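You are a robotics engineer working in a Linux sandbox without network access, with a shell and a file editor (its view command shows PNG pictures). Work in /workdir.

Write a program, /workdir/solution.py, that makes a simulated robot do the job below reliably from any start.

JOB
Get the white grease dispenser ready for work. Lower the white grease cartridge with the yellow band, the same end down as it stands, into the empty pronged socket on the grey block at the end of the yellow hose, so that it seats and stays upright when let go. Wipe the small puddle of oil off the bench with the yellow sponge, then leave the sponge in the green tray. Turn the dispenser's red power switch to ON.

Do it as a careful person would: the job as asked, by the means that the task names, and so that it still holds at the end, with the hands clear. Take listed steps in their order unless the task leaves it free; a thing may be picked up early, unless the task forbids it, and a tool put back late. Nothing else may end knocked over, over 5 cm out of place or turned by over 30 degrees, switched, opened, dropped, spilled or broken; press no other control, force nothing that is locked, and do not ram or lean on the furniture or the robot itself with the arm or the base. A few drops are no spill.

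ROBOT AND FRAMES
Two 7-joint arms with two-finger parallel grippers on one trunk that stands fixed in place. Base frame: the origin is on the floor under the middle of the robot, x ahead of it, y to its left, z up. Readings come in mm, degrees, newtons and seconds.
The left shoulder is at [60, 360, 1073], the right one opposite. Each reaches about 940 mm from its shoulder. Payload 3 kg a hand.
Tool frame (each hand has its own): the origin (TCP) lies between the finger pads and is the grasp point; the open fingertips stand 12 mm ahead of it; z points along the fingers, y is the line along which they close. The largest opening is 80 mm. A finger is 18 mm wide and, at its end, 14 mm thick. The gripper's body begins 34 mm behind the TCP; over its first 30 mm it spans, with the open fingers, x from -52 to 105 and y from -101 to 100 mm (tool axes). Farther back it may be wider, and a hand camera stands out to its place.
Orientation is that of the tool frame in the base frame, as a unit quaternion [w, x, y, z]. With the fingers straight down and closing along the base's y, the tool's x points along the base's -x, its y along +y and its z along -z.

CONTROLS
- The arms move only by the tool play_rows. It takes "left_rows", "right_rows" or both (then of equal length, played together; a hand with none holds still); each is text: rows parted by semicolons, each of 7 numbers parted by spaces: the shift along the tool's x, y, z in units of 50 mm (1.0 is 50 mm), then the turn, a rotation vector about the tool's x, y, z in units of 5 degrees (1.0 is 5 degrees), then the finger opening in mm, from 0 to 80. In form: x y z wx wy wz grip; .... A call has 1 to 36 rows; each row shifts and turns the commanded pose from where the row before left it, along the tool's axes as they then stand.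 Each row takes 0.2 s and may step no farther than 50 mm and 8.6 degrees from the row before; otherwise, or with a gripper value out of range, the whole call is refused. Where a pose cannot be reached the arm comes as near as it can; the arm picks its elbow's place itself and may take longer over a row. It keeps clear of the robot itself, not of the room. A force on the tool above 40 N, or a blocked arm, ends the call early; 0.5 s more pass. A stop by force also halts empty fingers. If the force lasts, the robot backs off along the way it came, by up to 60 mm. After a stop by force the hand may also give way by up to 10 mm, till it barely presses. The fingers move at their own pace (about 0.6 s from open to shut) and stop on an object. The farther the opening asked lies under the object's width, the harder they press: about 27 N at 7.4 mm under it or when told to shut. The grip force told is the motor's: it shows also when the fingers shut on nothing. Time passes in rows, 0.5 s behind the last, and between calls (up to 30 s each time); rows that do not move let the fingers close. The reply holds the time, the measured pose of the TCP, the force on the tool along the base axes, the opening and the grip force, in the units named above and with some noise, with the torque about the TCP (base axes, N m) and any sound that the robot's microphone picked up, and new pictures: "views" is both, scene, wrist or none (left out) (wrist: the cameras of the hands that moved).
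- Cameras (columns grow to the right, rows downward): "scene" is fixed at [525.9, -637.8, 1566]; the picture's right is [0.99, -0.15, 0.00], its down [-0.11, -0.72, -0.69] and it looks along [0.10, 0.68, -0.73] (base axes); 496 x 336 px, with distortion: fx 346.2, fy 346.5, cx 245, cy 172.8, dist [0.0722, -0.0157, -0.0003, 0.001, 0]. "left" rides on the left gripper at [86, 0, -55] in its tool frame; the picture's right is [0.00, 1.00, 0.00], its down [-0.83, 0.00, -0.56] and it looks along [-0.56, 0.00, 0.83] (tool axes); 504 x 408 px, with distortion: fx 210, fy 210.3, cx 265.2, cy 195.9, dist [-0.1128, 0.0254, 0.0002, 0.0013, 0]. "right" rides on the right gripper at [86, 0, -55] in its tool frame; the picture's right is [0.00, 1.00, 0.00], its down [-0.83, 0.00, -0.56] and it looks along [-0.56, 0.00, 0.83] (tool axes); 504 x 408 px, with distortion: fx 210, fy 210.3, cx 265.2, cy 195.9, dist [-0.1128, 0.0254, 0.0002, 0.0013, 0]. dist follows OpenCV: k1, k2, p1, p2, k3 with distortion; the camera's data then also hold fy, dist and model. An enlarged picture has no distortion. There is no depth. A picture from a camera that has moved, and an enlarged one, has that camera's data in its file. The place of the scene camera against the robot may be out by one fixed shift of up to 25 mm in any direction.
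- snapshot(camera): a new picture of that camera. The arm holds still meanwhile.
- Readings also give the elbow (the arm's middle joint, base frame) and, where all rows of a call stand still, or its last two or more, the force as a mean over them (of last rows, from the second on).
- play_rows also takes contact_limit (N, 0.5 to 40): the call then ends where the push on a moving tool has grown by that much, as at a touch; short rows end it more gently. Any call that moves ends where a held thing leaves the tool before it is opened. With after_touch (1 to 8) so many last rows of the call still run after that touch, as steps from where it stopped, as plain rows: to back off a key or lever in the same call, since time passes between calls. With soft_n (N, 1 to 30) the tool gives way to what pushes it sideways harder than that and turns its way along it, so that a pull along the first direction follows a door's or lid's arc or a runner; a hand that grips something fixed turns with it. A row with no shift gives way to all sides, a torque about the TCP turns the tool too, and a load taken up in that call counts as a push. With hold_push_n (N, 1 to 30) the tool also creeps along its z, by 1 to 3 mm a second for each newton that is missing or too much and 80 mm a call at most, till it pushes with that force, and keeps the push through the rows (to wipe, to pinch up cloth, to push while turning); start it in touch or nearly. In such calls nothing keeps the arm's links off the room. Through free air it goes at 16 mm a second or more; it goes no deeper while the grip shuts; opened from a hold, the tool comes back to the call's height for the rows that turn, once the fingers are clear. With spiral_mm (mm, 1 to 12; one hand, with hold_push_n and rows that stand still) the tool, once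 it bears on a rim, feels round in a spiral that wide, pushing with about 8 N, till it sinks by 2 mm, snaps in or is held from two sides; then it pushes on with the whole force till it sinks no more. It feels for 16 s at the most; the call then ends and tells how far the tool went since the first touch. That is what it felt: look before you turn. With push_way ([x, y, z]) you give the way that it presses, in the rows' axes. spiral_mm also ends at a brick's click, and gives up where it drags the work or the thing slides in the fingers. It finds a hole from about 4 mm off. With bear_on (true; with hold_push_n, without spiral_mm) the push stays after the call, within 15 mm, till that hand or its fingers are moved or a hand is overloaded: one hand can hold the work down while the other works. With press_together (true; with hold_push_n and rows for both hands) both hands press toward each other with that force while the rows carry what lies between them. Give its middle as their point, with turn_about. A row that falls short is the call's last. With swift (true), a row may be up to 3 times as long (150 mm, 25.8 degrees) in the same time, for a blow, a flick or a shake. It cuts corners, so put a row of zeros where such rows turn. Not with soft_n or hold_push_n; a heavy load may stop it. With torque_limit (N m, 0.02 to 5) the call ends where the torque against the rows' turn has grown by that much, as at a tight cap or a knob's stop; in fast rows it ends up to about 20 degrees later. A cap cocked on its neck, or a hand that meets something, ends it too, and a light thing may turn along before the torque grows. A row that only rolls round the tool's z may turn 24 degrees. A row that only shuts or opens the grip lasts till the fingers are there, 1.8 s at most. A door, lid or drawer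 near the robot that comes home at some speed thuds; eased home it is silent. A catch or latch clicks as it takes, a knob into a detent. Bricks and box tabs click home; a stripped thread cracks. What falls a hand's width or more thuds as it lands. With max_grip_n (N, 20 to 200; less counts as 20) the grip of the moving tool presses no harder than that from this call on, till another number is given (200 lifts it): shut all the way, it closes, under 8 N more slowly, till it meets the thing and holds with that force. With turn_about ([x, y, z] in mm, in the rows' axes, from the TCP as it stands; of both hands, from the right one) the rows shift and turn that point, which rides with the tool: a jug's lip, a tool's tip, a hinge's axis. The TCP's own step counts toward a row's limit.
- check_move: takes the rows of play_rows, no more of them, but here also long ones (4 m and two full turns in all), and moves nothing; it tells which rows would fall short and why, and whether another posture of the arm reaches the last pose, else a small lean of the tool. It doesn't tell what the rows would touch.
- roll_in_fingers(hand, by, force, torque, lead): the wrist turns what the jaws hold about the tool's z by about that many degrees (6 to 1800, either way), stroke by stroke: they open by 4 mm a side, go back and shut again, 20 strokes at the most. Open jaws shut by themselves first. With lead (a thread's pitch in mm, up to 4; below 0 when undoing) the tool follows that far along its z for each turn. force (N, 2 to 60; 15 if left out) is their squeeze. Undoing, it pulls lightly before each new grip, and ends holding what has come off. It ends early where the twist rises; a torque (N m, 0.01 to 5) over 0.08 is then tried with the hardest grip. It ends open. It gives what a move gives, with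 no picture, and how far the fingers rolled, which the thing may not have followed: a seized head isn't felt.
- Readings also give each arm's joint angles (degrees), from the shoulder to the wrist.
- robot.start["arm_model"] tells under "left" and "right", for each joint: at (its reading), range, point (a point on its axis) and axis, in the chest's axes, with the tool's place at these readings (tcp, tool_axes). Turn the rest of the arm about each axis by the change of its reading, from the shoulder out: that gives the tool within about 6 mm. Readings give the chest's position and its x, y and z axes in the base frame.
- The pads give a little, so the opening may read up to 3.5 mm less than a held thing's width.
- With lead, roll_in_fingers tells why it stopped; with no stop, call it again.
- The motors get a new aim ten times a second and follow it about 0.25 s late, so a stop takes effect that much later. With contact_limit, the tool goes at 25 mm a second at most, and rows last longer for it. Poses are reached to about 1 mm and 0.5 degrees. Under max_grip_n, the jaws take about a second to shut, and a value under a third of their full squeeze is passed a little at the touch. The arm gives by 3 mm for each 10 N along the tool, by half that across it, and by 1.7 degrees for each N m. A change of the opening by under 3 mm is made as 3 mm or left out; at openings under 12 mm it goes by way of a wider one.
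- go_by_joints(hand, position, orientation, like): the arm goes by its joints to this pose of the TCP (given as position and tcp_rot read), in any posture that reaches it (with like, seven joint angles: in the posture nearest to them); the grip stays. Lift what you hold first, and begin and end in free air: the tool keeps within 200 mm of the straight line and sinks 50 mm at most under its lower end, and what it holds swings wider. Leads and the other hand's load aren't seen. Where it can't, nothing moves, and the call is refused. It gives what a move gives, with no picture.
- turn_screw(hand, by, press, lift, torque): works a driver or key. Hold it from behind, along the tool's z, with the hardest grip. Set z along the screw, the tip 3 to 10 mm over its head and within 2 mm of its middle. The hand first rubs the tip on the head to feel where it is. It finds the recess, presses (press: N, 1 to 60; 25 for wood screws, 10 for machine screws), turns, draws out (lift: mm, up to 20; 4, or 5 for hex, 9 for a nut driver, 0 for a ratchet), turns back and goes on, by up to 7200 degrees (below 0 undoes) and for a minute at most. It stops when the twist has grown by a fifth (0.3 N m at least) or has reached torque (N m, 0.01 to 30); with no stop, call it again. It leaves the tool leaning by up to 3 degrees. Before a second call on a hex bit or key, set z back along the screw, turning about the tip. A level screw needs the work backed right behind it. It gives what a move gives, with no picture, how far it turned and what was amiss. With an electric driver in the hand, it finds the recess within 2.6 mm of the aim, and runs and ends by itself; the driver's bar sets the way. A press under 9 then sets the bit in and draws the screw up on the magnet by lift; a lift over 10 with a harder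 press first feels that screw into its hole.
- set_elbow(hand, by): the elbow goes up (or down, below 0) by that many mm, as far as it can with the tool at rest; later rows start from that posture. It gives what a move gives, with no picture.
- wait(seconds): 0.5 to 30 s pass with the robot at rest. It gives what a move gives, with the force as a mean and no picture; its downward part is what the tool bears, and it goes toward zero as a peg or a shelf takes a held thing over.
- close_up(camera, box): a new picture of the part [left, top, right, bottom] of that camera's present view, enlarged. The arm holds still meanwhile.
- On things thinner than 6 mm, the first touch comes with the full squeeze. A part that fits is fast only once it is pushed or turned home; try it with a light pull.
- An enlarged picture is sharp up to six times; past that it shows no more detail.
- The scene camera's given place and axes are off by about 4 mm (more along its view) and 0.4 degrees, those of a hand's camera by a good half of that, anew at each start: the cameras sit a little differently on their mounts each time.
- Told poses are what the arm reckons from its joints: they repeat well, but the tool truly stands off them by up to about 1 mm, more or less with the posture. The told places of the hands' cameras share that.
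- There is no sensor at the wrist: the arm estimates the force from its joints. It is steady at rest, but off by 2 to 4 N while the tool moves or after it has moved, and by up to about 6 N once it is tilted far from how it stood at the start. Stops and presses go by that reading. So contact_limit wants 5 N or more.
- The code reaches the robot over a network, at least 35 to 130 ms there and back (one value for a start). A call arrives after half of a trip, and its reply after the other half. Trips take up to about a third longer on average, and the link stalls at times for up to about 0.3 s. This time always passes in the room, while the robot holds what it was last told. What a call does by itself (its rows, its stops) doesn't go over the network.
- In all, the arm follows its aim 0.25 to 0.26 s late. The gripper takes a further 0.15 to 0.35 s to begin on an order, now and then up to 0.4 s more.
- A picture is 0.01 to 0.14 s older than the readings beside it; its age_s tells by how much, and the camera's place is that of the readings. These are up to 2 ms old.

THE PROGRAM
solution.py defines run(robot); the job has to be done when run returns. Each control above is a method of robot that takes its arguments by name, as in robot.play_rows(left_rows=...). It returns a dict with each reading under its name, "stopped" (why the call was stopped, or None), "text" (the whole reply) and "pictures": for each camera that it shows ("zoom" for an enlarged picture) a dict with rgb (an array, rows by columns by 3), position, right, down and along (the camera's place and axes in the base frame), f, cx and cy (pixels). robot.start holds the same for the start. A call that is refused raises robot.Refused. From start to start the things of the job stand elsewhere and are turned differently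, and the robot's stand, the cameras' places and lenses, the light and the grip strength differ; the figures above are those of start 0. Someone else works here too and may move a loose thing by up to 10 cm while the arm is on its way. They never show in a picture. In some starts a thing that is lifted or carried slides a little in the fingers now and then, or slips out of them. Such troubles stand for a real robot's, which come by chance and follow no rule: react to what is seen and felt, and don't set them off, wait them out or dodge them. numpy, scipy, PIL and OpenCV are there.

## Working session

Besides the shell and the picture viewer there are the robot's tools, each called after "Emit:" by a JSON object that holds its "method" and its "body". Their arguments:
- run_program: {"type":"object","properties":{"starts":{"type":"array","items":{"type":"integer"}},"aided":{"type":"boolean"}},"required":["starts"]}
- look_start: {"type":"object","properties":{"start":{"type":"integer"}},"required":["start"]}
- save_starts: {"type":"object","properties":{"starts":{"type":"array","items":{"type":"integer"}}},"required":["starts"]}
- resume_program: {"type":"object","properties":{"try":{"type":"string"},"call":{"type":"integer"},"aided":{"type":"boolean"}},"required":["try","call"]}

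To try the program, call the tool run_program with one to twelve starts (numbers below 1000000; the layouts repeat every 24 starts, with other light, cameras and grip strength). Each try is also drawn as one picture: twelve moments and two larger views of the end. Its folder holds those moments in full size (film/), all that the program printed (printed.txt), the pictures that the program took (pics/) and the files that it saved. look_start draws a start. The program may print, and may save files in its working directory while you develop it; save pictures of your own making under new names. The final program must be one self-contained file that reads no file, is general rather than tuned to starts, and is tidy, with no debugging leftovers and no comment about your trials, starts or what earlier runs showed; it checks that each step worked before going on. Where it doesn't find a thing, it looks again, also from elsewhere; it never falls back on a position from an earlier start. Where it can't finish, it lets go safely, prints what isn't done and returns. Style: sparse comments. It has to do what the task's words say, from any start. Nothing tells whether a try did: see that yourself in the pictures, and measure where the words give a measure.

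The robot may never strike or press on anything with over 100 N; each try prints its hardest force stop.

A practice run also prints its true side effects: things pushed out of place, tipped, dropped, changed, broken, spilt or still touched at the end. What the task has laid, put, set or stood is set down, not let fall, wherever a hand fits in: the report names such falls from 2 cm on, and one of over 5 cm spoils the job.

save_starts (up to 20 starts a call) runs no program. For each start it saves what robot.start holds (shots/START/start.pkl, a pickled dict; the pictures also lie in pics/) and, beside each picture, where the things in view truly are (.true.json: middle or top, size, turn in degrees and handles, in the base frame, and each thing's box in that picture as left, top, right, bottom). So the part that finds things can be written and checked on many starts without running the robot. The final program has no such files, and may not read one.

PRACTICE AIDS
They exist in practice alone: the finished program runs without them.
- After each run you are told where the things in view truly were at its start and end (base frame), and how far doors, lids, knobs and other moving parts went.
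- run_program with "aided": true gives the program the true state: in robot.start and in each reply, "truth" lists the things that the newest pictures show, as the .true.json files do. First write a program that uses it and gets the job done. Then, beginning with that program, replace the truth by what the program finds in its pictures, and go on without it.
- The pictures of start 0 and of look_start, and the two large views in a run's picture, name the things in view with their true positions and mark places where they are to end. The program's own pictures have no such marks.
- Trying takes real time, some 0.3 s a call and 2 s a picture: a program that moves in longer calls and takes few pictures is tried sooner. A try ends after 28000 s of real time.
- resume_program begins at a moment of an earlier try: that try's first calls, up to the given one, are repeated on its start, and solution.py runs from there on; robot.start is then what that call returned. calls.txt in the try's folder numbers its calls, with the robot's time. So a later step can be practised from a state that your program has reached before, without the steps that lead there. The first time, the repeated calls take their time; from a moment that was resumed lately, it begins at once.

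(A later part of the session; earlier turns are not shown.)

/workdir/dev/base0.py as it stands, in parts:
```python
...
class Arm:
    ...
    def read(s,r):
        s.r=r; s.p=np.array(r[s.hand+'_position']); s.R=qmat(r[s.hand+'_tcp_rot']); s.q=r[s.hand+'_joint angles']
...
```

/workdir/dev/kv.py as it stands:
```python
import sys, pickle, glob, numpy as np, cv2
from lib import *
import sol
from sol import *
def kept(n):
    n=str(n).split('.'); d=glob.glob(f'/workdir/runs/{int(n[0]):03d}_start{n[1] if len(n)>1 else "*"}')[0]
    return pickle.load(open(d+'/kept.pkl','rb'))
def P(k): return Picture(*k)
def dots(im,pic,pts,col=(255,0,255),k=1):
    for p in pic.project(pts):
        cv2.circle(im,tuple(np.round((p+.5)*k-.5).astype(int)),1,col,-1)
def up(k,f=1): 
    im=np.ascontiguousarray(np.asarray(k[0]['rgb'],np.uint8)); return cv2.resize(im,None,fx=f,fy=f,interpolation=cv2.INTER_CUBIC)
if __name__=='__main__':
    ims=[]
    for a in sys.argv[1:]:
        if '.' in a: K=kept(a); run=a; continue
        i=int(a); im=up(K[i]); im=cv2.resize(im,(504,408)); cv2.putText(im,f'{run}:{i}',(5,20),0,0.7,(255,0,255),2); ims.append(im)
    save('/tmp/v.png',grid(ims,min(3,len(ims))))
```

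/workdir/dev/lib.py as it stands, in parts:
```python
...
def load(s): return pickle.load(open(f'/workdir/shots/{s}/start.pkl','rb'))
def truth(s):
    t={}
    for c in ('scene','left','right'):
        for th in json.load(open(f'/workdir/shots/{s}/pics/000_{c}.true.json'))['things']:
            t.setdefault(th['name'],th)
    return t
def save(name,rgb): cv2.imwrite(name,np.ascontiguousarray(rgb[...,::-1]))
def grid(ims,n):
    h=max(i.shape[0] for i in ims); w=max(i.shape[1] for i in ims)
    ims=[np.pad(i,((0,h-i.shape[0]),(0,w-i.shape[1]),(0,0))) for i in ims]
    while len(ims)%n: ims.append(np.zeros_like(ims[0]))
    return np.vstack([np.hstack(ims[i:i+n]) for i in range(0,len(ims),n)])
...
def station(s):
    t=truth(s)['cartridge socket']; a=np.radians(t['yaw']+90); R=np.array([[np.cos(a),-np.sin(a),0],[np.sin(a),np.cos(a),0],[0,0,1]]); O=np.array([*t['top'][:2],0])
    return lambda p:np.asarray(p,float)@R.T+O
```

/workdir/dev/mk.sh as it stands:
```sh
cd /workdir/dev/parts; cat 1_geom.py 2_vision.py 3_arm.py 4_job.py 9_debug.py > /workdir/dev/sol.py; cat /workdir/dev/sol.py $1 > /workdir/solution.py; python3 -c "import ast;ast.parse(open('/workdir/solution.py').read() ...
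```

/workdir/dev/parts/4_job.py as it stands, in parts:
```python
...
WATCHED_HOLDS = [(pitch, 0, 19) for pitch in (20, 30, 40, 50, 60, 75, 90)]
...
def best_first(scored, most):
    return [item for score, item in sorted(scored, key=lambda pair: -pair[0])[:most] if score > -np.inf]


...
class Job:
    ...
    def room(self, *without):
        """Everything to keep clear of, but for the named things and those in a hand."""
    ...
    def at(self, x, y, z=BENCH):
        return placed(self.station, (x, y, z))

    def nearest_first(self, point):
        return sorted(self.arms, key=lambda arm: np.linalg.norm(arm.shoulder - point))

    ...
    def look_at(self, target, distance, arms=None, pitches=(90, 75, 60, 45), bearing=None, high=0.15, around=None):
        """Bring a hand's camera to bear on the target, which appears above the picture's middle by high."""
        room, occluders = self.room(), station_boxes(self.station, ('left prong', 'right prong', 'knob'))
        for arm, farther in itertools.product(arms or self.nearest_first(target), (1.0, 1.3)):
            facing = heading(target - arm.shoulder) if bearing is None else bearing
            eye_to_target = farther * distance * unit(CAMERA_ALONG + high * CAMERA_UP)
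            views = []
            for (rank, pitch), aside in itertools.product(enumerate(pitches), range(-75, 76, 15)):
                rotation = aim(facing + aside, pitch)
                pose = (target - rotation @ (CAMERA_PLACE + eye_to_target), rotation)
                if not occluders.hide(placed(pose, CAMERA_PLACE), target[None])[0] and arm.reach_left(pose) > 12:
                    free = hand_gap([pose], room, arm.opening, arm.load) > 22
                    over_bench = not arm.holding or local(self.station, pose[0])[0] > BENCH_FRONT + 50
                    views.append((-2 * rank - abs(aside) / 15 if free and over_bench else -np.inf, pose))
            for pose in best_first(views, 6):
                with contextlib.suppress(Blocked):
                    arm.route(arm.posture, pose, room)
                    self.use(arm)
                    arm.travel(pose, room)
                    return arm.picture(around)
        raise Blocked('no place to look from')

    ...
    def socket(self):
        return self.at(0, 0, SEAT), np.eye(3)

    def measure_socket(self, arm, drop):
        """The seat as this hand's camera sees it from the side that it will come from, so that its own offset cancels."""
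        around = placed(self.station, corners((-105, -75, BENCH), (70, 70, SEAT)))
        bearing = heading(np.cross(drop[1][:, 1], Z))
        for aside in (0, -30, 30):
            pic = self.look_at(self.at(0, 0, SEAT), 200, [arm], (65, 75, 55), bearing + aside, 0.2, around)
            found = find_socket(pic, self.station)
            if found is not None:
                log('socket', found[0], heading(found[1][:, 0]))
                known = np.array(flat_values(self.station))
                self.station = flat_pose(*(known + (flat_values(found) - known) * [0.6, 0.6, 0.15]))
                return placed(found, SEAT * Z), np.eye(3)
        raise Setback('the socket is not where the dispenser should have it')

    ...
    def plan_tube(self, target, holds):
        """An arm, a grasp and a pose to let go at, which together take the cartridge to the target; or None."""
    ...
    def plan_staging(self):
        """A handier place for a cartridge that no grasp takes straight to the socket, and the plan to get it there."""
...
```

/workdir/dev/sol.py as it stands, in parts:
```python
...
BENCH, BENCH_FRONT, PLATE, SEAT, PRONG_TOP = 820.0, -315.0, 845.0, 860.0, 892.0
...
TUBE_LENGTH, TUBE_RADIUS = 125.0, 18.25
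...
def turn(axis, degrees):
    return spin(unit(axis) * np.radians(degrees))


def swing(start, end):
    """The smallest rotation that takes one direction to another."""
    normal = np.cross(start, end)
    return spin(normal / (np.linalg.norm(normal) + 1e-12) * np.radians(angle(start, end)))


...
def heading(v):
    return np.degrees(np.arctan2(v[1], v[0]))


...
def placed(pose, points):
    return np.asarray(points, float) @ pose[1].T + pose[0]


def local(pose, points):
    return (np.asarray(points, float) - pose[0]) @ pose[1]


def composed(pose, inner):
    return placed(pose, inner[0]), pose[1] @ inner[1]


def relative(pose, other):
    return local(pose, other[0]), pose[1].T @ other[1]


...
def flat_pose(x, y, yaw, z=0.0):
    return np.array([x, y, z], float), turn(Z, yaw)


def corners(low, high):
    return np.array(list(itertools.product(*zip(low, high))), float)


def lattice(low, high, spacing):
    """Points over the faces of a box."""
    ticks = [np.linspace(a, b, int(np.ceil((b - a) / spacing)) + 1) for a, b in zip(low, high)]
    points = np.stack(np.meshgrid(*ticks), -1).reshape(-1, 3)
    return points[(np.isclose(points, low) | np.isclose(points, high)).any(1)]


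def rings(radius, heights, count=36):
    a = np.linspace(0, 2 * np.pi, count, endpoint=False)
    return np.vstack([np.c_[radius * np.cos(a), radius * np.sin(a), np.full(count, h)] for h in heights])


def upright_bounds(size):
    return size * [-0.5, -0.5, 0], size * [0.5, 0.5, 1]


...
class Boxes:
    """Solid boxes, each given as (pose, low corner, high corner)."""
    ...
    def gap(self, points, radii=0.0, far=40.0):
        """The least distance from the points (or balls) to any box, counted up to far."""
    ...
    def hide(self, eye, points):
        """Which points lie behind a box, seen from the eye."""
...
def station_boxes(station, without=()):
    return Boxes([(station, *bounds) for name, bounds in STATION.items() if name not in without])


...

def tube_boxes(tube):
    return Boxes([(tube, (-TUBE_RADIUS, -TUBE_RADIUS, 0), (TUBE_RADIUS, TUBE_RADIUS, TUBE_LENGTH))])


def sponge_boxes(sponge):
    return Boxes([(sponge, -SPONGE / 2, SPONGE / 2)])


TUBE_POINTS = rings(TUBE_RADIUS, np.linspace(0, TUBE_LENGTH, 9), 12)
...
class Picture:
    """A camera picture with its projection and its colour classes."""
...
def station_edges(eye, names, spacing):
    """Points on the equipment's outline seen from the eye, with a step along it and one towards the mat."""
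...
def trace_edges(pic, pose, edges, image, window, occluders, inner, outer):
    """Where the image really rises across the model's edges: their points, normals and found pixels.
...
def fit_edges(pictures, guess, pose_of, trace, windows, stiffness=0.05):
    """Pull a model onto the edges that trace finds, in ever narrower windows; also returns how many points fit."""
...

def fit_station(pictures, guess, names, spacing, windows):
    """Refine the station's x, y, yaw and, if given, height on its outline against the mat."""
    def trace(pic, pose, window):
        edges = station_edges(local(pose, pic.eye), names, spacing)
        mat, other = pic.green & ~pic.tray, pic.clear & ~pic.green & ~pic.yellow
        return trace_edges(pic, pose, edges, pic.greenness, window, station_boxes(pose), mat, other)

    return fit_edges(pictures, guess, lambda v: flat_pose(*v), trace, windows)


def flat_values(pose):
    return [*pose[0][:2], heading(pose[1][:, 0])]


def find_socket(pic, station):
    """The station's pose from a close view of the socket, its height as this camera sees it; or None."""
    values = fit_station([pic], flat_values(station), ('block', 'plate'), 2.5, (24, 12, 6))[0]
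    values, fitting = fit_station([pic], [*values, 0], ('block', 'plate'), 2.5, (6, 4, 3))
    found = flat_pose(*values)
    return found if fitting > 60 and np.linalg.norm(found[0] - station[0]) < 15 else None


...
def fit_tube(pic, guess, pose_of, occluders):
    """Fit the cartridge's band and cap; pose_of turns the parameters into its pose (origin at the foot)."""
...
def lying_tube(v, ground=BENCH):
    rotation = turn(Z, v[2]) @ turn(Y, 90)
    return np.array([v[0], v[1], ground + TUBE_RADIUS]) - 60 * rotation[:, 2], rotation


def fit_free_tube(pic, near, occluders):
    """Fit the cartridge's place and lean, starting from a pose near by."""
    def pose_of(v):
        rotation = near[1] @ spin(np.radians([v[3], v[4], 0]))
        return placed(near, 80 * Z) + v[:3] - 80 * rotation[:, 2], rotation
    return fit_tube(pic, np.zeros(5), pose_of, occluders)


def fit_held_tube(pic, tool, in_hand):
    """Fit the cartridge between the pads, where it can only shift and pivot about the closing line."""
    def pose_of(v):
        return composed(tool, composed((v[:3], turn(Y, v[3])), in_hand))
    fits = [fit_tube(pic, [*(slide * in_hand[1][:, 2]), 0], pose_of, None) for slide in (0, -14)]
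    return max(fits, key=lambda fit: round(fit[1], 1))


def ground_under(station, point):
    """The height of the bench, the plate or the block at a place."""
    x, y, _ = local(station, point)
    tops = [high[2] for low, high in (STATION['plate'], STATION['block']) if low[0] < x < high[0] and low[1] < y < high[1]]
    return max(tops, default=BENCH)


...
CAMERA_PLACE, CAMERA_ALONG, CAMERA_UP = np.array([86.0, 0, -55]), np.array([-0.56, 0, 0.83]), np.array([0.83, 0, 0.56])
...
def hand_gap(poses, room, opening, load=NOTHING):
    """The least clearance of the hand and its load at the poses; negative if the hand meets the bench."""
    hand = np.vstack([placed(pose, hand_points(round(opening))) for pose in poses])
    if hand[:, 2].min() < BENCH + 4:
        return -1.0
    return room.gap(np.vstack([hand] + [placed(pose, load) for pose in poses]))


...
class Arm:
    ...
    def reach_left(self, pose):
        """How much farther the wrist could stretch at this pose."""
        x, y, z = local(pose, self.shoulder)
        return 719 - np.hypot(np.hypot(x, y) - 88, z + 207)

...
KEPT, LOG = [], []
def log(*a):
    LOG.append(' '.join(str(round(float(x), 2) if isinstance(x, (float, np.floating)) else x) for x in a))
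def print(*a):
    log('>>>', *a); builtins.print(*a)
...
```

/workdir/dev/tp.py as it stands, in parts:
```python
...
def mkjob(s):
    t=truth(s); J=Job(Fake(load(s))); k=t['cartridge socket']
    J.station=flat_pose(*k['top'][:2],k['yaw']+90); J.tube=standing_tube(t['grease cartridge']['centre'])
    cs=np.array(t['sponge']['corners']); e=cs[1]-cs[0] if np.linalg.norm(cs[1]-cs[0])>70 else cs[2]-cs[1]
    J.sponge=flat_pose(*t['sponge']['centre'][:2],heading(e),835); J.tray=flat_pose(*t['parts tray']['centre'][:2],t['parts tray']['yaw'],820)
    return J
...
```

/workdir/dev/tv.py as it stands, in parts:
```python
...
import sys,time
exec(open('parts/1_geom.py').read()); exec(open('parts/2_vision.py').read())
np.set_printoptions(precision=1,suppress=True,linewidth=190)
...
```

```bash
cd /workdir; for s in 128 129 130 132 134; do echo == $s; grep 'found\|plan\|foot\|seated\|>>>\|carry' runs/017_start$s/log.txt | cut -c1-150 | head -24; done; cd dev; python3 - <<'E'
from kv import *
K=kept('17.128'); builtins.print(len(K))
ims=[cv2.resize(up(K[i]),(504,408)) for i in (9,10,len(K)-1)]
save('/tmp/v.png',grid(ims,3))
E
```

```text
== 128
found cartridge [874.3  179.86 820.  ] [-15.74 118.34 820.  ] 0.0 [0. 0. 1.]
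plan left grasp [ 0.63 -0.11 -0.77] x [-0.75  0.13 -0.64] drop [ 0.56 -0.32 -0.77] to [889.97  61.51 860.  ] [0. 0. 1.]
carry 0
>>> TEST DROP 0.9 [   1.    3. 1018.]
>>> seat_cartridge: the cartridge slipped out of the fingers
   at attempt:1601 > seat_cartridge:1298 > put_tube:1271 > carry_tube:1265 > travel:903 > move:895 > play:883 > check_hold:891
found cartridge [883.25 128.92 838.25] [ -5.82  67.77 838.25] 91.07 [-0.02  1.    0.  ]
>>> seat_cartridge: no grasp reaches the cartridge
   at attempt:1601 > seat_cartridge:1296 > plan_staging:1222
found cartridge [882.58 128.7  838.25] [ -6.5   67.55 838.25] 90.52 [-0.01  1.    0.  ]
>>> seat_cartridge: no grasp reaches the cartridge
   at attempt:1601 > seat_cartridge:1296 > plan_staging:1222
found cartridge [882.8  128.67 838.25] [ -6.28  67.52 838.25] 90.43 [-0.01  1.    0.  ]
>>> seat_cartridge: no grasp reaches the cartridge
   at attempt:1601 > seat_cartridge:1296 > plan_staging:1222
found cartridge [883.8  128.66 838.25] [ -5.27  67.51 838.25] 91.04 [-0.02  1.    0.  ]
>>> seat_cartridge: no grasp reaches the cartridge
   at attempt:1601 > seat_cartridge:1296 > plan_staging:1222
found cartridge [883.66 128.81 838.25] [ -5.42  67.66 838.25] 90.98 [-0.02  1.    0.  ]
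>>> seat_cartridge: no grasp reaches the cartridge
   at attempt:1601 > seat_cartridge:1296 > plan_staging:1222
found cartridge [883.19 128.88 838.25] [ -5.88  67.73 838.25] 90.56 [-0.01  1.    0.  ]
>>> seat_cartridge: no grasp reaches the cartridge
   at attempt:1601 > seat_cartridge:1296 > plan_staging:1222
== 129
found cartridge [868.84 258.46 820.  ] [-23.21 196.24 820.  ] 0.0 [0. 0. 1.]
plan left grasp [ 0.75  0.13 -0.64] x [-0.63 -0.11 -0.77] drop [ 0.66 -0.38 -0.64] to [891.99  62.22 860.  ] [0. 0. 1.]
>>> seat_cartridge: the cartridge slipped out of the fingers
found cartridge [868.93 258.07 820.  ] [-21.67 195.18 820.  ] 0.0 [0. 0. 1.]
plan left grasp [ 0.75  0.13 -0.64] x [-0.63 -0.11 -0.77] drop [ 0.66 -0.38 -0.64] to [890.76  62.9  860.  ] [0. 0. 1.]
carry 0
>>> TEST DROP 0.97 [  -2.    2. 1020.]
foot [-3.75  5.91 26.53]
foot [-0.55  0.5  26.  ]
foot [-2.31  3.82 26.57]
foot [-2.47  3.67 26.5 ]
foot [-0.56  3.27 26.65]
foot [-0.5  -2.81  0.43]
seated [ 5.17  2.99 -1.68]
found cartridge [898.6   63.41 860.09] [  8.51   0.34 860.09] -0.0 [0.01 0.   1.  ]
plan left grasp [ 0.66 -0.38 -0.65] x [-0.56  0.32 -0.76] drop [ 0.66 -0.38 -0.64] to [890.09  63.05 860.  ] [0. 0. 1.]
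carry 0
foot [ 0.62 -0.44 -1.22]
seated [ 1.24 -0.1  -1.56]
>>> seated True
== 130
found cartridge [773.23 388.51 820.  ] [-116.36  272.1   820.  ] 0.0 [0. 0. 1.]
plan left grasp [ 0.63  0.11 -0.77] x [-0.75 -0.13 -0.64] drop [ 0.56 -0.32 -0.77] to [891.26 117.13 860.  ] [0. 0. 1.]
carry 0
>>> TEST DROP 0.73 [ -25.   59. 1020.]
>>> seat_cartridge: the cartridge slipped out of the fingers
   at attempt:1601 > seat_cartridge:1298 > put_tube:1271 > carry_tube:1265 > travel:903 > move:895 > play:883 > check_hold:891
found cartridge [826.31 207.14 838.25] [-65.5   92.39 838.25] -149.62 [-0.86 -0.51  0.  ]
plan left grasp [-0. -0. -1.] x [-0.86 -0.51  0.  ] drop [ 0.64 -0.77  0.  ] to [771.42 264.37 820.  ] [0. 0. 1.]
carry 0
foot [ 0.28 -0.32 -2.27]
seated None
found cartridge [772.35 264.24 820.  ] [-119.06  149.86  820.  ] 0.0 [0. 0. 1.]
plan left grasp [ 0.63 -0.11 -0.77] x [-0.75  0.13 -0.64] drop [ 0.56 -0.32 -0.77] to [892.43 115.19 860.  ] [0. 0. 1.]
carry 0
foot [ 0.77  0.26 -0.97]
seated [ 0.63 -0.76 -0.06]
>>> seated True
== 132
found cartridge [734.57 165.5  820.  ] [-154.79  101.69  820.  ] 0.0 [0. 0. 1.]
plan left grasp [ 0.6  -0.22 -0.77] x [-0.72  0.26 -0.64] drop [ 0.56 -0.32 -0.77] to [889.31  63.74 860.  ] [0. 0. 1.]
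carry 0
>>> TEST DROP 0.77 [ -33.   24. 1020.]
>>> seat_cartridge: the cartridge slipped out of the fingers
   at attempt:1601 > seat_cartridge:1298 > put_tube:1271 > carry_tube:1265 > travel:903 > move:895 > play:883 > check_hold:891
found cartridge [817.11 112.58 820.  ] [-73.22  48.73 820.  ] 0.0 [0. 0. 1.]
plan left grasp [ 0.6  -0.22 -0.77] x [-0.72  0.26 -0.64] drop [ 0.56 -0.32 -0.77] to [890.33  63.85 860.  ] [0. 0. 1.]
carry 0
foot [ 0.07  0.12 26.43]
foot [-0.25  1.98 26.45]
foot [-0.57 -2.84 26.58]
foot [ 3.41  0.32 26.46]
foot [-4.61 -0.71 26.59]
foot [-0.02  5.05 26.47]
foot [-0.31 -4.88 26.49]
foot [-0.2  -0.02 26.59]
>>> seat_cartridge: the cartridge does not go down
carry 0
foot [ 0.43 -0.55  2.23]
found cartridge [743.17 249.68 820.  ] [-148.78  178.82  820.  ] 0.0 [0. 0. 1.]
plan left grasp [ 0.63 -0.11 -0.77] x [-0.75  0.13 -0.64] drop [ 0.56 -0.32 -0.77] to [891.71  70.66 860.  ] [0. 0. 1.]
carry 0
foot [ 0.29  0.32 -0.25]
== 134
found cartridge [376.76 779.91 820.  ] [-17.34 272.9  820.  ] 0.0 [0. 0. 1.]
plan left grasp [-0.49  0.59 -0.64] x [ 0.41 -0.49 -0.77] drop [ 0.77  0.   -0.64] to [582.54 599.83 860.  ] [0. 0. 1.]
carry 0
>>> TEST DROP 0.92 [ -56.   23. 1120.]
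>>> seat_cartridge: the cartridge slipped out of the fingers
   at attempt:1601 > seat_cartridge:1298 > put_tube:1271 > carry_tube:1265 > travel:903 > move:895 > play:883 > check_hold:891
found cartridge [326.01 593.01 838.25] [-185.2   175.08  838.25] 61.92 [0.47 0.88 0.  ]
plan left grasp [ 0.  0. -1.] x [-0.47 -0.88 -0.  ] drop [-0.  0. -1.] to [427.05 574.57 838.25] [-0.62  0.78  0.  ]
carry 0
foot [ 0.2   0.77 -0.22]
seated None
found cartridge [424.77 574.64 838.25] [-128.61   92.08  838.25] 127.54 [-0.61  0.79  0.  ]
plan left grasp [-0.  0. -1.] x [-0.61  0.79  0.  ] drop [-0.34  0.94  0.  ] to [389.76 621.58 820.  ] [0. 0. 1.]
carry 0
foot [0.12 0.75 5.9 ]
seated None
found cartridge [391.33 617.5  820.  ] [-121.78  146.01  820.  ] 0.0 [0. 0. 1.]
plan left grasp [ 0.38  0.32 -0.87] x [-0.66 -0.56 -0.5 ] drop [ 0.49  0.09 -0.87] to [580.74 600.94 860.  ] [0. 0. 1.]
carry 0
foot [ 0.01  0.06 -1.95]
seated [ 0.63 -0.21 -3.55]
>>> seated True
16
```

View /tmp/v.png

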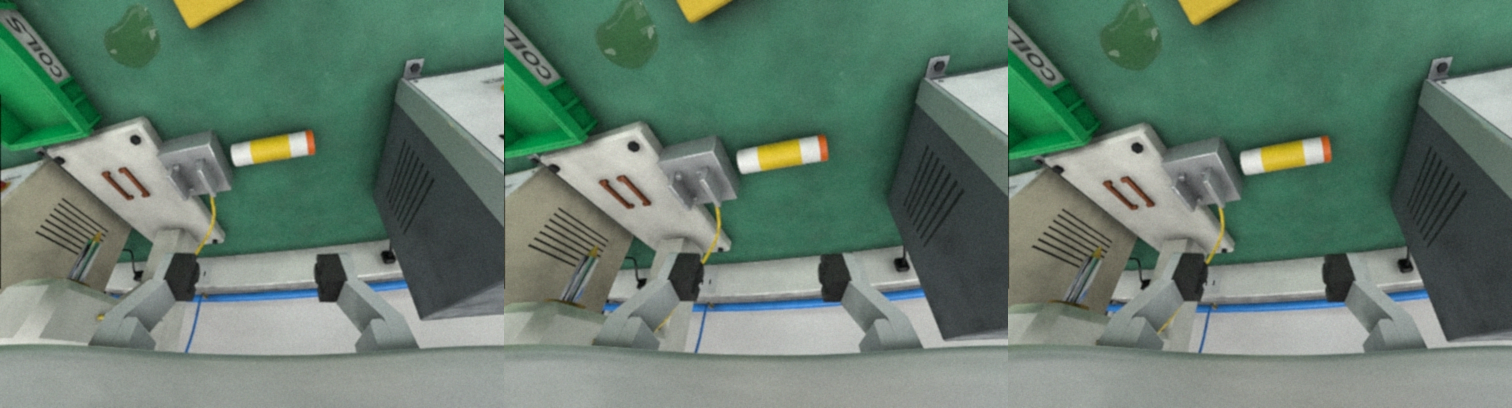

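```bash
cd /workdir; sed -n '/TEST DROP/,$p' runs/017_start132/log.txt | cut -c1-135 | sed -n '6,42p'; echo; sed -n '/TEST DROP/,$p' runs/017_start129/log.txt | cut -c1-135 | sed -n '1,22p'
```

```text
left play 5 {'contact_limit': 10} at [ 829.5  102.6 1058. ] err [ 0.34 -0.08 -0.49] w 60.0 F [-5.0, -0.3, -1.8] t 28.9  
left play 7 {} at [ 640.6  193.9 1077.7] err [-0.19  0.63 -1.36] w 60.0 F [-2.2, 1.5, -0.7] t 30.9  
  pic 9
left play 3 {} at [ 723.8  142.7 1077.6] err [ 0.09 -0.21  0.27] w 60.0 F [-1.8, 2.2, -0.3] t 32.3  
  pic 10
found cartridge [817.11 112.58 820.  ] [-73.22  48.73 820.  ] 0.0 [0. 0. 1.]
plan left grasp [ 0.6  -0.22 -0.77] x [-0.72  0.26 -0.64] drop [ 0.56 -0.32 -0.77] to [890.33  63.85 860.  ] [0. 0. 1.]
left play 5 {} at [849.3  87.4 982.3] err [-0.56  0.18  1.19] w 60.0 F [-2.3, 1.5, 0.1] t 34.3  
  pic 11
  pic 12
socket [892.62  75.19   5.62] -0.56
left fingers 60.0 60.0
left play 3 {} at [767.7 131.4 987.9] err [-1.09  1.23  0.62] w 60.0 F [-3.2, 0.7, -2.0] t 36.5  
  pic 13
closing in [815.72 114.22 821.58] [0.15 0.97 1.57] 1.0
left play 4 {} at [793.4 120.6 958. ] err [ 0.3  -1.74 -0.21] w 60.0 F [-3.2, 2.1, 0.2] t 38.2  
left play 1 {} at [793.7 122.7 957.8] err [ 0.6   0.36 -0.41] w 60.0 F [-2.0, -0.1, 0.1] t 39.0  
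  pic 14
closing in [816.57 113.76 822.57] [-0.1  -0.32  1.  ] 0.97
left play 4 {} at [816.8 112.7 928. ] err [-0.36 -0.53 -0.57] w 60.0 F [-3.2, 2.3, -1.8] t 40.6  
left fingers 0 35.8
left play 8 {} at [ 817.1  113.3 1020.4] err [0.3  0.7  0.87] w 35.8 F [-2.5, 0.2, -2.7] t 44.7  
  pic 15
in hand [ 1.59 -0.41 -0.84] grip [1.24 0.3  0.16] [ 0.01 -0.    1.  ] 1.0
carry 0
left play 4 {} at [ 894.3   74.8 1019.7] err [ 0.38 -0.14 -0.22] w 35.8 F [-3.4, 0.7, -2.1] t 46.5  
  pic 16
in hand [ 0.25 -0.35  0.25] grip [ 1.39 -0.05  0.5 ] [0.01 0.01 1.  ] 0.96
left play 1 {} at [ 893.8   75.2 1016. ] err [-0.3  -0.04 -0.89] w 35.8 F [-3.1, 0.6, -0.3] t 47.9  
left play 1 {} at [ 893.6   74.8 1017.4] err [-0.5  -0.44  0.51] w 35.8 F [-3.9, 0.4, -2.4] t 48.6  
left play 14 {'contact_limit': 6} at [894.5  74.9 998. ] err [ 0.4  -0.34 33.11] w 35.8 F [-4.0, -1.3, -0.6] t 50.6 stopped in row 7 (l
left play 9 {'contact_limit': 6} at [894.4  74.9 998. ] err [ 0.3  -0.34 33.11] w 35.8 F [-4.0, -1.1, -0.6] t 51.8 stopped in row 3 (le
  pic 17
in hand [-0.07  0.04 -0.36] grip [ 1.05 -0.01  0.37] [ 0.01 -0.    1.  ] 0.92
foot [ 0.07  0.12 26.43]
left play 3 {} at [ 893.4   75.7 1020.4] err [-1.    0.8   0.24] w 35.8 F [-1.1, 2.7, -1.2] t 53.4  
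  pic 18

>>> TEST DROP 0.97 [  -2.    2. 1020.]
left play 9 {} at [ 887.7   64.9 1020.1] err [-0.85  0.1   0.19] w 36.6 F [1.1, 0.9, -0.1] t 40.9  
  pic 14
in hand [19.21  6.61  8.23] grip [15.82  5.86 13.85] [ 0.04 -0.02  1.  ] 0.92
left play 3 {} at [ 886.2   59.3 1036.6] err [ 0.69  0.55 -0.16] w 36.6 F [1.2, 1.2, -1.0] t 42.3  
left play 13 {'contact_limit': 6} at [ 885.8   57.8 1019.1] err [ 0.29 -0.95 34.34] w 36.6 F [0.3, 0.3, 1.0] t 44.3 stopped in row 7 (l
left play 9 {'contact_limit': 6} at [ 885.6   58.4 1019.2] err [ 0.09 -0.35 34.44] w 36.6 F [2.3, 0.7, 1.2] t 45.4 stopped in row 3 (le
  pic 15
in hand [ 4.64  3.42 -4.54] grip [18.57  9.28 11.86] [ 0.03 -0.02  1.  ] 0.89
foot [-3.75  5.91 26.53]
left play 3 {} at [ 885.8   58.4 1041.5] err [0.2  0.   0.07] w 36.6 F [1.1, 1.7, -1.8] t 46.9  
  pic 16
in hand [ 0.61  0.03 -1.15] grip [17.84  9.3  12.63] [ 0.04 -0.03  1.  ] 0.93
left play 2 {} at [ 884.4   55.8 1037.2] err [-0.3   0.56 -0.42] w 36.6 F [0.9, 1.9, -1.9] t 48.1  
left play 13 {'contact_limit': 6} at [ 885.    55.1 1018.9] err [ 0.3  -0.14 33.28] w 36.6 F [-0.2, 1.8, 0.8] t 50.1 stopped in row 7 (
left play 9 {'contact_limit': 6} at [ 885.1   54.6 1018.7] err [ 0.4  -0.64 33.08] w 36.6 F [0.9, 1.7, 0.9] t 51.2 stopped in row 3 (le
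  pic 17
in hand [ 1.02 -0.01 -1.28] grip [18.11  9.29 12.45] [ 0.01 -0.01  1.  ] 0.93
foot [-0.55  0.5  26.  ]
left play 3 {} at [ 885.4   55.3 1040.7] err [ 0.3   0.7  -0.42] w 36.6 F [2.5, 1.9, -0.6] t 52.6  
  pic 18
in hand [0.08 0.13 0.03] grip [18.05  9.42 12.68] [ 0.01 -0.01  1.  ] 0.93
```

```bash
cd /workdir/dev; python3 kv.py 17.132 11 12 17 17.129 13 14 17; grep 'in hand\|foot' ../runs/017_start129/log.txt | cut -c1-120 | sed -n 1,22p
```

```text
in hand [-1.01 -0.7   0.31] grip [-0.43 -0.75  1.92] [0. 0. 1.] 0.79
in hand [19.21  6.61  8.23] grip [15.82  5.86 13.85] [ 0.04 -0.02  1.  ] 0.92
in hand [ 4.64  3.42 -4.54] grip [18.57  9.28 11.86] [ 0.03 -0.02  1.  ] 0.89
foot [-3.75  5.91 26.53]
in hand [ 0.61  0.03 -1.15] grip [17.84  9.3  12.63] [ 0.04 -0.03  1.  ] 0.93
in hand [ 1.02 -0.01 -1.28] grip [18.11  9.29 12.45] [ 0.01 -0.01  1.  ] 0.93
foot [-0.55  0.5  26.  ]
in hand [0.08 0.13 0.03] grip [18.05  9.42 12.68] [ 0.01 -0.01  1.  ] 0.93
in hand [ 1.62  0.38 -3.1 ] grip [17.76  9.79 12.59] [ 0.02 -0.02  1.  ] 0.88
foot [-2.31  3.82 26.57]
in hand [ 0.07 -0.47  0.41] grip [17.96  9.33 12.78] [ 0.03 -0.02  1.  ] 0.89
in hand [ 1.49  0.16 -2.39] grip [18.13  9.49 12.58] [ 0.02 -0.01  1.  ] 0.89
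foot [-2.47  3.67 26.5 ]
in hand [-0.8  -0.43  0.34] grip [17.55  9.06 12.55] [ 0.02 -0.01  1.  ] 0.86
in hand [ 1.09  0.   -1.41] grip [17.76  9.06 12.66] [ 0.01 -0.01  1.  ] 0.88
foot [-0.56  3.27 26.65]
in hand [-0.27  0.7   0.04] grip [17.81  9.77 12.15] [ 0.01 -0.01  1.  ] 0.88
in hand [ 0.73 -0.38 -1.06] grip [17.79  9.39 12.42] [ 0.01 -0.01  1.  ] 0.86
foot [-0.5  -2.81  0.43]
in hand [-0.92 -0.64  0.69] grip [ 0.36 -1.02  1.53] [0. 0. 1.] 0.81
in hand [ 0.03  0.07 -0.25] grip [ 0.33 -0.95  1.35] [ 0.   -0.01  1.  ] 0.77
in hand [-0.17  0.01 -0.31] grip [ 0.33 -0.94  0.83] [0. 0. 1.] 0.81
```

View /tmp/v.png

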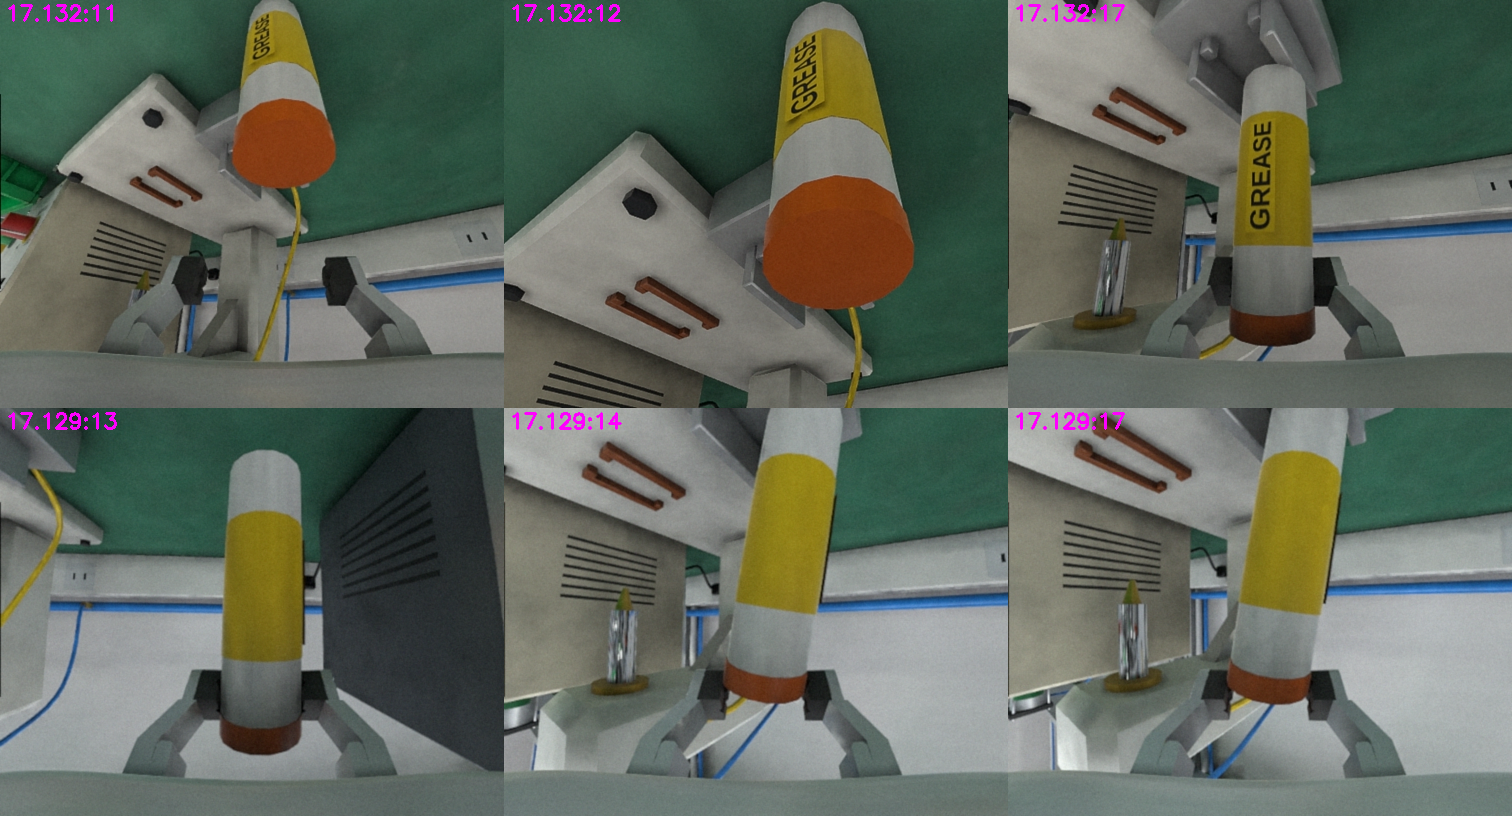

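```bash
cd /workdir/dev; python3 - <<'E'
p='parts/2_vision.py'; s=open(p).read()
old=s[s.index("def fit_station("):s.index("def flat_values")]
new='''def fit_station(pictures, guess, names, spacing, windows, loose=Boxes([])):
    """Refine the station's x, y, yaw and, if given, height on its outline against the mat, past the loose things."""
    def trace(pic, pose, window):
        edges = station_edges(local(pose, pic.eye), names, spacing)
        mat, other = pic.green & ~pic.tray, pic.clear & ~pic.green & ~pic.yellow
        return trace_edges(pic, pose, edges, pic.greenness, window, station_boxes(pose) + loose, mat, other)

    return fit_edges(pictures, guess, lambda v: flat_pose(*v), trace, windows)


'''
s=s.replace(old,new)
old=s[s.index("def find_socket("):s.index("    found = flat_pose(*values)\n    return found if fitting > 60 and np")]
new='''def find_socket(pic, station, tube):
    """The station's pose from a close view of the socket, its height as this camera sees it; or None."""
    cartridge = tube_boxes(tube, 6)
    values = fit_station([pic], flat_values(station), ('block', 'plate'), 2.5, (24, 12, 6), cartridge)[0]
    values, fitting = fit_station([pic], [*values, 0], ('block', 'plate'), 2.5, (6, 4, 3), cartridge)
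    log('socket fit', fitting, flat_pose(*values)[0] - station[0])
'''
s=s.replace(old,new)
old=s[s.index("def fit_held_tube("):s.index("def ground_under")]
new='''def fit_held_tube(pic, tool, in_hand):
    """Fit the cartridge between the pads, where it shifts and pivots about the closing line, unless it hangs askew."""
    def pose_of(v):
        return composed(tool, composed((v[:3], turn(Y, v[3])), in_hand))
    fits = [fit_tube(pic, [*(slide * in_hand[1][:, 2]), 0], pose_of, None) for slide in (0, -14)]
    tube, score = max(fits, key=lambda fit: round(fit[1], 1))
    return (tube, score) if abs(local(tool, tube[0])[1]) < 4.5 else fit_free_tube(pic, tube, None)


'''
s=s.replace(old,new)
open(p,'w').write(s)
p='parts/1_geom.py'; s=open(p).read()
old=s[s.index("def tube_boxes"):s.index("def sponge_boxes")]
new='''def tube_boxes(tube, margin=0):
    low, high = upright_bounds(np.array([2 * TUBE_RADIUS, 2 * TUBE_RADIUS, TUBE_LENGTH]))
    return Boxes([(tube, low - margin, high + margin)])


'''
s=s.replace(old,new)
open(p,'w').write(s)
p='parts/4_job.py'; s=open(p).read()
s=s.replace("found = find_socket(pic, self.station)","found = find_socket(pic, self.station, self.tube)")
s=s.replace("around = placed(self.station, corners((-105, -75, BENCH), (70, 70, SEAT)))","around = placed(self.station, lattice((-105, -75, BENCH), (70, 70, SEAT), 30))")
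old=s[s.index("                if not occluders.hide(placed(pose, CAMERA_PLACE)"):s.index("            for pose in best_first(views, 6):")]
new='''                eye = placed(pose, CAMERA_PLACE)
                if arm.reach_left(pose) < 12 or occluders.hide(eye, target[None])[0]:
                    continue
                over_bench = not arm.holding or local(self.station, pose[0])[0] > BENCH_FRONT + 50
                if over_bench and hand_gap([pose], room, arm.opening, arm.load) > 22:
                    screened = 0 if around is None else tube_boxes(self.tube).hide(eye, around).mean()
                    views.append((-2 * rank - abs(aside) / 15 - 25 * max(screened - 0.1, 0), pose))
'''
s=s.replace(old,new)
open(p,'w').write(s)
E
sh mk.sh; python3 - <<'E'
from kv import *
import glob,re
K=kept('17.129')
ih=relative(K[13][1],(placed(K[13][1],[0,0,0])-106*Z,np.eye(3)))
for i in range(13,26):
    if K[i][2]>50: continue
    pic=Picture(K[i][0],K[i][1],K[i][2]); t,sc=fit_held_tube(pic,K[i][1],ih); ih=relative(K[i][1],t)
    builtins.print(i,t[0],t[1][:,2],local(K[i][1],placed(t,105*Z)),round(sc,2))
# socket fits with the cartridge masked
import sol
out=[]
for d in sorted(glob.glob('/workdir/runs/01[4-7]_start*')):
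    L=open(d+'/log.txt').read().split('\n'); K=None
    num=lambda l:[float(x) for x in re.findall(r'-?\d+\.?\d*',l)]
    v=num([l for l in L if l.startswith('station')][0]); st=flat_pose(v[0],v[1],v[3]); tube=None
    for i,l in enumerate(L):
        if l.startswith('found cartridge'):
            v=num(l); tube=(np.array(v[:3]),swing(Z,np.array(v[-3:])))
        if l.startswith('socket'):
            K=K or pickle.load(open(d+'/kept.pkl','rb')); pic=P(K[int(L[i-1].split()[1])]); old=np.array(num(l)[:3])
            f=find_socket(pic,st,tube); n=int(sol.LOG[-1].split()[2]); tr=truth(int(d.split('start')[1])%24)['cartridge socket']['top']
            out.append((d[-6:],n,None if f is None else (f[0]-old).round(1),None if f is None else (f[0]-st[0]).round(1)))
for o in out:
    if o[2] is None or np.abs(o[2]).max()>0.8 or o[1]<100: builtins.print(o)
builtins.print(len(out),sorted(o[1] for o in out)[::5],np.sort([np.hypot(*o[3][:2]) for o in out if o[3] is not None])[-8:])
E
```

```text
13 [865.6  257.72 914.39] [0. 0. 1.] [-0.44 -0.77  1.94] 0.79
14 [886.    85.27 894.41] [ 0.01 -0.19  0.98] [17.77  0.35 13.92] 0.96
15 [887.97  76.45 893.01] [-0.02 -0.17  0.99] [17.87  0.57 13.99] 0.97
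16 [888.16  76.59 915.45] [-0.02 -0.17  0.99] [17.85  0.43 13.85] 0.97
17 [892.18  70.44 892.39] [-0.06 -0.15  0.99] [18.12  0.35 13.73] 0.97
18 [892.51  70.81 914.23] [-0.05 -0.15  0.99] [18.1   0.35 13.97] 0.97
19 [890.53  73.28 892.98] [-0.05 -0.16  0.99] [18.01  0.61 13.46] 0.96
20 [889.71  73.52 914.92] [-0.04 -0.16  0.99] [18.19  0.27 13.64] 0.93
21 [890.72  73.48 892.88] [-0.05 -0.15  0.99] [18.5   0.58 13.29] 0.96
22 [891.09  72.96 914.88] [-0.05 -0.15  0.99] [17.79  0.29 13.28] 0.97
23 [892.69  73.15 893.11] [-0.06 -0.15  0.99] [18.19  0.26 13.19] 0.97
24 [892.33  73.66 914.31] [-0.06 -0.15  0.99] [18.15  0.68 13.04] 0.93
25 [892.65  66.7  866.87] [-0.06 -0.14  0.99] [18.24  0.24 12.9 ] 0.94
('art132', 124, array([-0.7, -9.5, -2.9]), array([2.6, 2. , 2.7]))
60 [121, 176, 194, 204, 211, 214, 216, 221, 226, 230, 234, 237] [4.78 5.2  5.69 6.11 6.31 6.59 6.77 6.85]
```

```bash
cd /workdir/dev; nproc; cat > tl.py <<'E'
import os; os.environ['OMP_NUM_THREADS']='1'; os.environ['OPENBLAS_NUM_THREADS']='1'
from tp import *
from multiprocessing import Pool
def case(a):
    s,k=a; J=mkjob(s); rng=np.random.default_rng(s*100+k); room=J.room('cartridge')
    for _ in range(500):
        drop=J.tube[0]+(J.at(0,0)-J.tube[0])*rng.uniform(0.1,1); c=drop+turn(Z,rng.uniform(0,360))@X*rng.uniform(40,140)
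        t=lying_tube([*c[:2],rng.uniform(0,360)])
        if room.gap(placed(t,rings(0,np.linspace(0,125,12),1)),18)>0 and local(J.station,c)[0]>-300 and local(J.station,c)[1]>-40: break
    J.tube=t; t0=time.time(); st=0; res='loop'
    try:
        for st in range(4):
            if J.plan_tube(J.socket(),WATCHED_HOLDS): res='ok'; break
            J.tube=J.plan_staging()[3]
    except Setback as e: res='FAIL'
    l=local(J.station,c); a=J.nearest_first(c)[0]
    return s,k,res,st,l[:2].round(),round((heading(t[1][:,2])-heading(J.station[1][:,0])+180)%360-180),'rel %d'%((heading(t[1][:,2])-heading(c-a.shoulder)+180)%360-180),'dist %d'%np.linalg.norm((c-a.shoulder)[:2]),'gap %d'%room.gap(placed(t,TUBE_POINTS),far=99),'%.0fs'%(time.time()-t0)
if __name__=='__main__':
    R=Pool(int(os.environ.get('N',4))).map(case,[(s,k) for s in range(24) for k in range(int(sys.argv[1]))],1)
    for r in R:
        if r[2]!='ok': builtins.print(*r)
    builtins.print(collections.Counter((r[2],r[3]) for r in R), max(int(r[-1][:-1]) for r in R))
E
time python3 tl.py 6
```

```text
2
0 0 FAIL 0 [-34.  80.] 6 rel 17 dist 813 gap 15 1s
0 5 FAIL 0 [84. 35.] -56 rel -43 dist 937 gap 6 1s
1 4 FAIL 0 [ 88. 250.] 157 rel 143 dist 698 gap 27 1s
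1 5 FAIL 0 [123. 213.] 150 rel 140 dist 725 gap 58 1s
2 3 FAIL 0 [ 57. 132.] -113 rel -103 dist 951 gap 19 1s
2 4 FAIL 0 [ -6. 187.] 60 rel 66 dist 880 gap 67 1s
2 5 FAIL 0 [  7. 141.] 69 rel 78 dist 900 gap 33 1s
4 0 FAIL 0 [ 17. 207.] 130 rel 132 dist 847 gap 51 1s
4 1 FAIL 0 [-20. 220.] -31 rel -29 dist 810 gap 52 1s
4 3 FAIL 0 [ 27. 144.] -38 rel -31 dist 862 gap 48 1s
4 5 FAIL 0 [ 26. 129.] -43 rel -35 dist 863 gap 29 1s
5 0 FAIL 0 [  9. 190.] -37 rel -29 dist 845 gap 79 1s
5 4 FAIL 0 [112. 200.] -102 rel -96 dist 946 gap 57 0s
5 5 FAIL 0 [ 13. 149.] -55 rel -45 dist 856 gap 40 1s
6 0 FAIL 0 [ 39. 182.] -43 rel -31 dist 883 gap 83 1s
6 1 FAIL 0 [89. 41.] -75 rel -56 dist 967 gap 19 1s
6 2 FAIL 0 [16. 85.] -165 rel -147 dist 885 gap 5 1s
6 4 FAIL 0 [-40. 175.] 89 rel 101 dist 808 gap 69 1s
7 5 FAIL 0 [  7. 148.] 55 rel 61 dist 842 gap 43 1s
8 0 FAIL 0 [77. 78.] -98 rel -84 dist 932 gap 2 1s
8 2 FAIL 0 [-32.  79.] 3 rel 17 dist 826 gap 14 1s
8 3 FAIL 0 [-86.  45.] -110 rel -91 dist 785 gap 15 1s
9 0 FAIL 0 [102. 212.] 58 rel 63 dist 936 gap 42 1s
9 1 FAIL 0 [ 47. 179.] 13 rel 20 dist 884 gap 99 1s
9 5 FAIL 0 [ 25. 147.] -142 rel -131 dist 868 gap 46 1s
10 1 FAIL 0 [-67. 256.] -6 rel -6 dist 763 gap 44 1s
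10 3 FAIL 0 [30. 88.] -173 rel -162 dist 874 gap 17 1s
11 0 FAIL 0 [-91. 243.] 2 rel 5 dist 740 gap 56 1s
11 1 FAIL 0 [94. 71.] -38 rel -23 dist 951 gap 31 1s
11 2 FAIL 0 [ 53. 114.] 110 rel 121 dist 901 gap 10 1s
11 3 FAIL 0 [-109.   28.] 63 rel 83 dist 769 gap 22 1s
11 4 FAIL 0 [-22. 160.] -92 rel -82 dist 819 gap 49 1s
12 0 FAIL 0 [  5. 133.] -148 rel -137 dist 850 gap 38 1s
13 0 FAIL 0 [-159.   60.] 82 rel 106 dist 683 gap 10 1s
13 1 FAIL 0 [-17.  98.] 10 rel 28 dist 802 gap 27 1s
14 2 FAIL 0 [-50. 246.] 44 rel 38 dist 495 gap 15 1s
14 4 FAIL 0 [-54. 224.] 3 rel 0 dist 489 gap 74 1s
14 5 FAIL 0 [ 93. 255.] 39 rel 33 dist 638 gap 10 1s
15 5 FAIL 0 [-118.  -22.] -91 rel -67 dist 779 gap 0 1s
16 0 FAIL 0 [-37.  86.] -157 rel -146 dist 857 gap 15 1s
16 2 FAIL 0 [33. 95.] 175 rel -176 dist 925 gap 30 1s
16 3 FAIL 0 [ 79. 195.] -6 rel -2 dist 960 gap 99 1s
17 0 FAIL 0 [-154.   81.] 101 rel 118 dist 709 gap 12 1s
17 5 FAIL 0 [-33. 105.] -11 rel 2 dist 819 gap 30 1s
18 1 FAIL 0 [-42. 231.] 99 rel 99 dist 787 gap 21 1s
19 3 FAIL 0 [ -9. 211.] -58 rel -48 dist 831 gap 48 1s
20 1 FAIL 0 [-34. 232.] -14 rel -12 dist 795 gap 56 1s
20 2 FAIL 0 [ 10. 138.] 62 rel 69 dist 846 gap 31 1s
20 3 FAIL 0 [  5. 110.] -1 rel 8 dist 845 gap 46 1s
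21 0 FAIL 0 [ 92. 144.] -158 rel -151 dist 927 gap 57 1s
21 2 FAIL 0 [157. 224.] -105 rel -103 dist 987 gap 33 1s
21 3 FAIL 0 [-10.  95.] 11 rel 20 dist 833 gap 24 1s
21 4 FAIL 0 [116. 172.] -6 rel -1 dist 948 gap 99 1s
22 1 FAIL 0 [ 14. 135.] -109 rel -97 dist 859 gap 22 1s
23 4 FAIL 0 [-28.  92.] 10 rel 27 dist 841 gap 24 1s
23 5 FAIL 0 [-95.  12.] 56 rel 79 dist 806 gap 2 1s
Counter({('FAIL', 0): 56, ('ok', 0): 43, ('ok', 1): 23, ('ok', 2): 22}) 14
real	0m52.792s
user	1m38.121s
sys	0m6.079s
```

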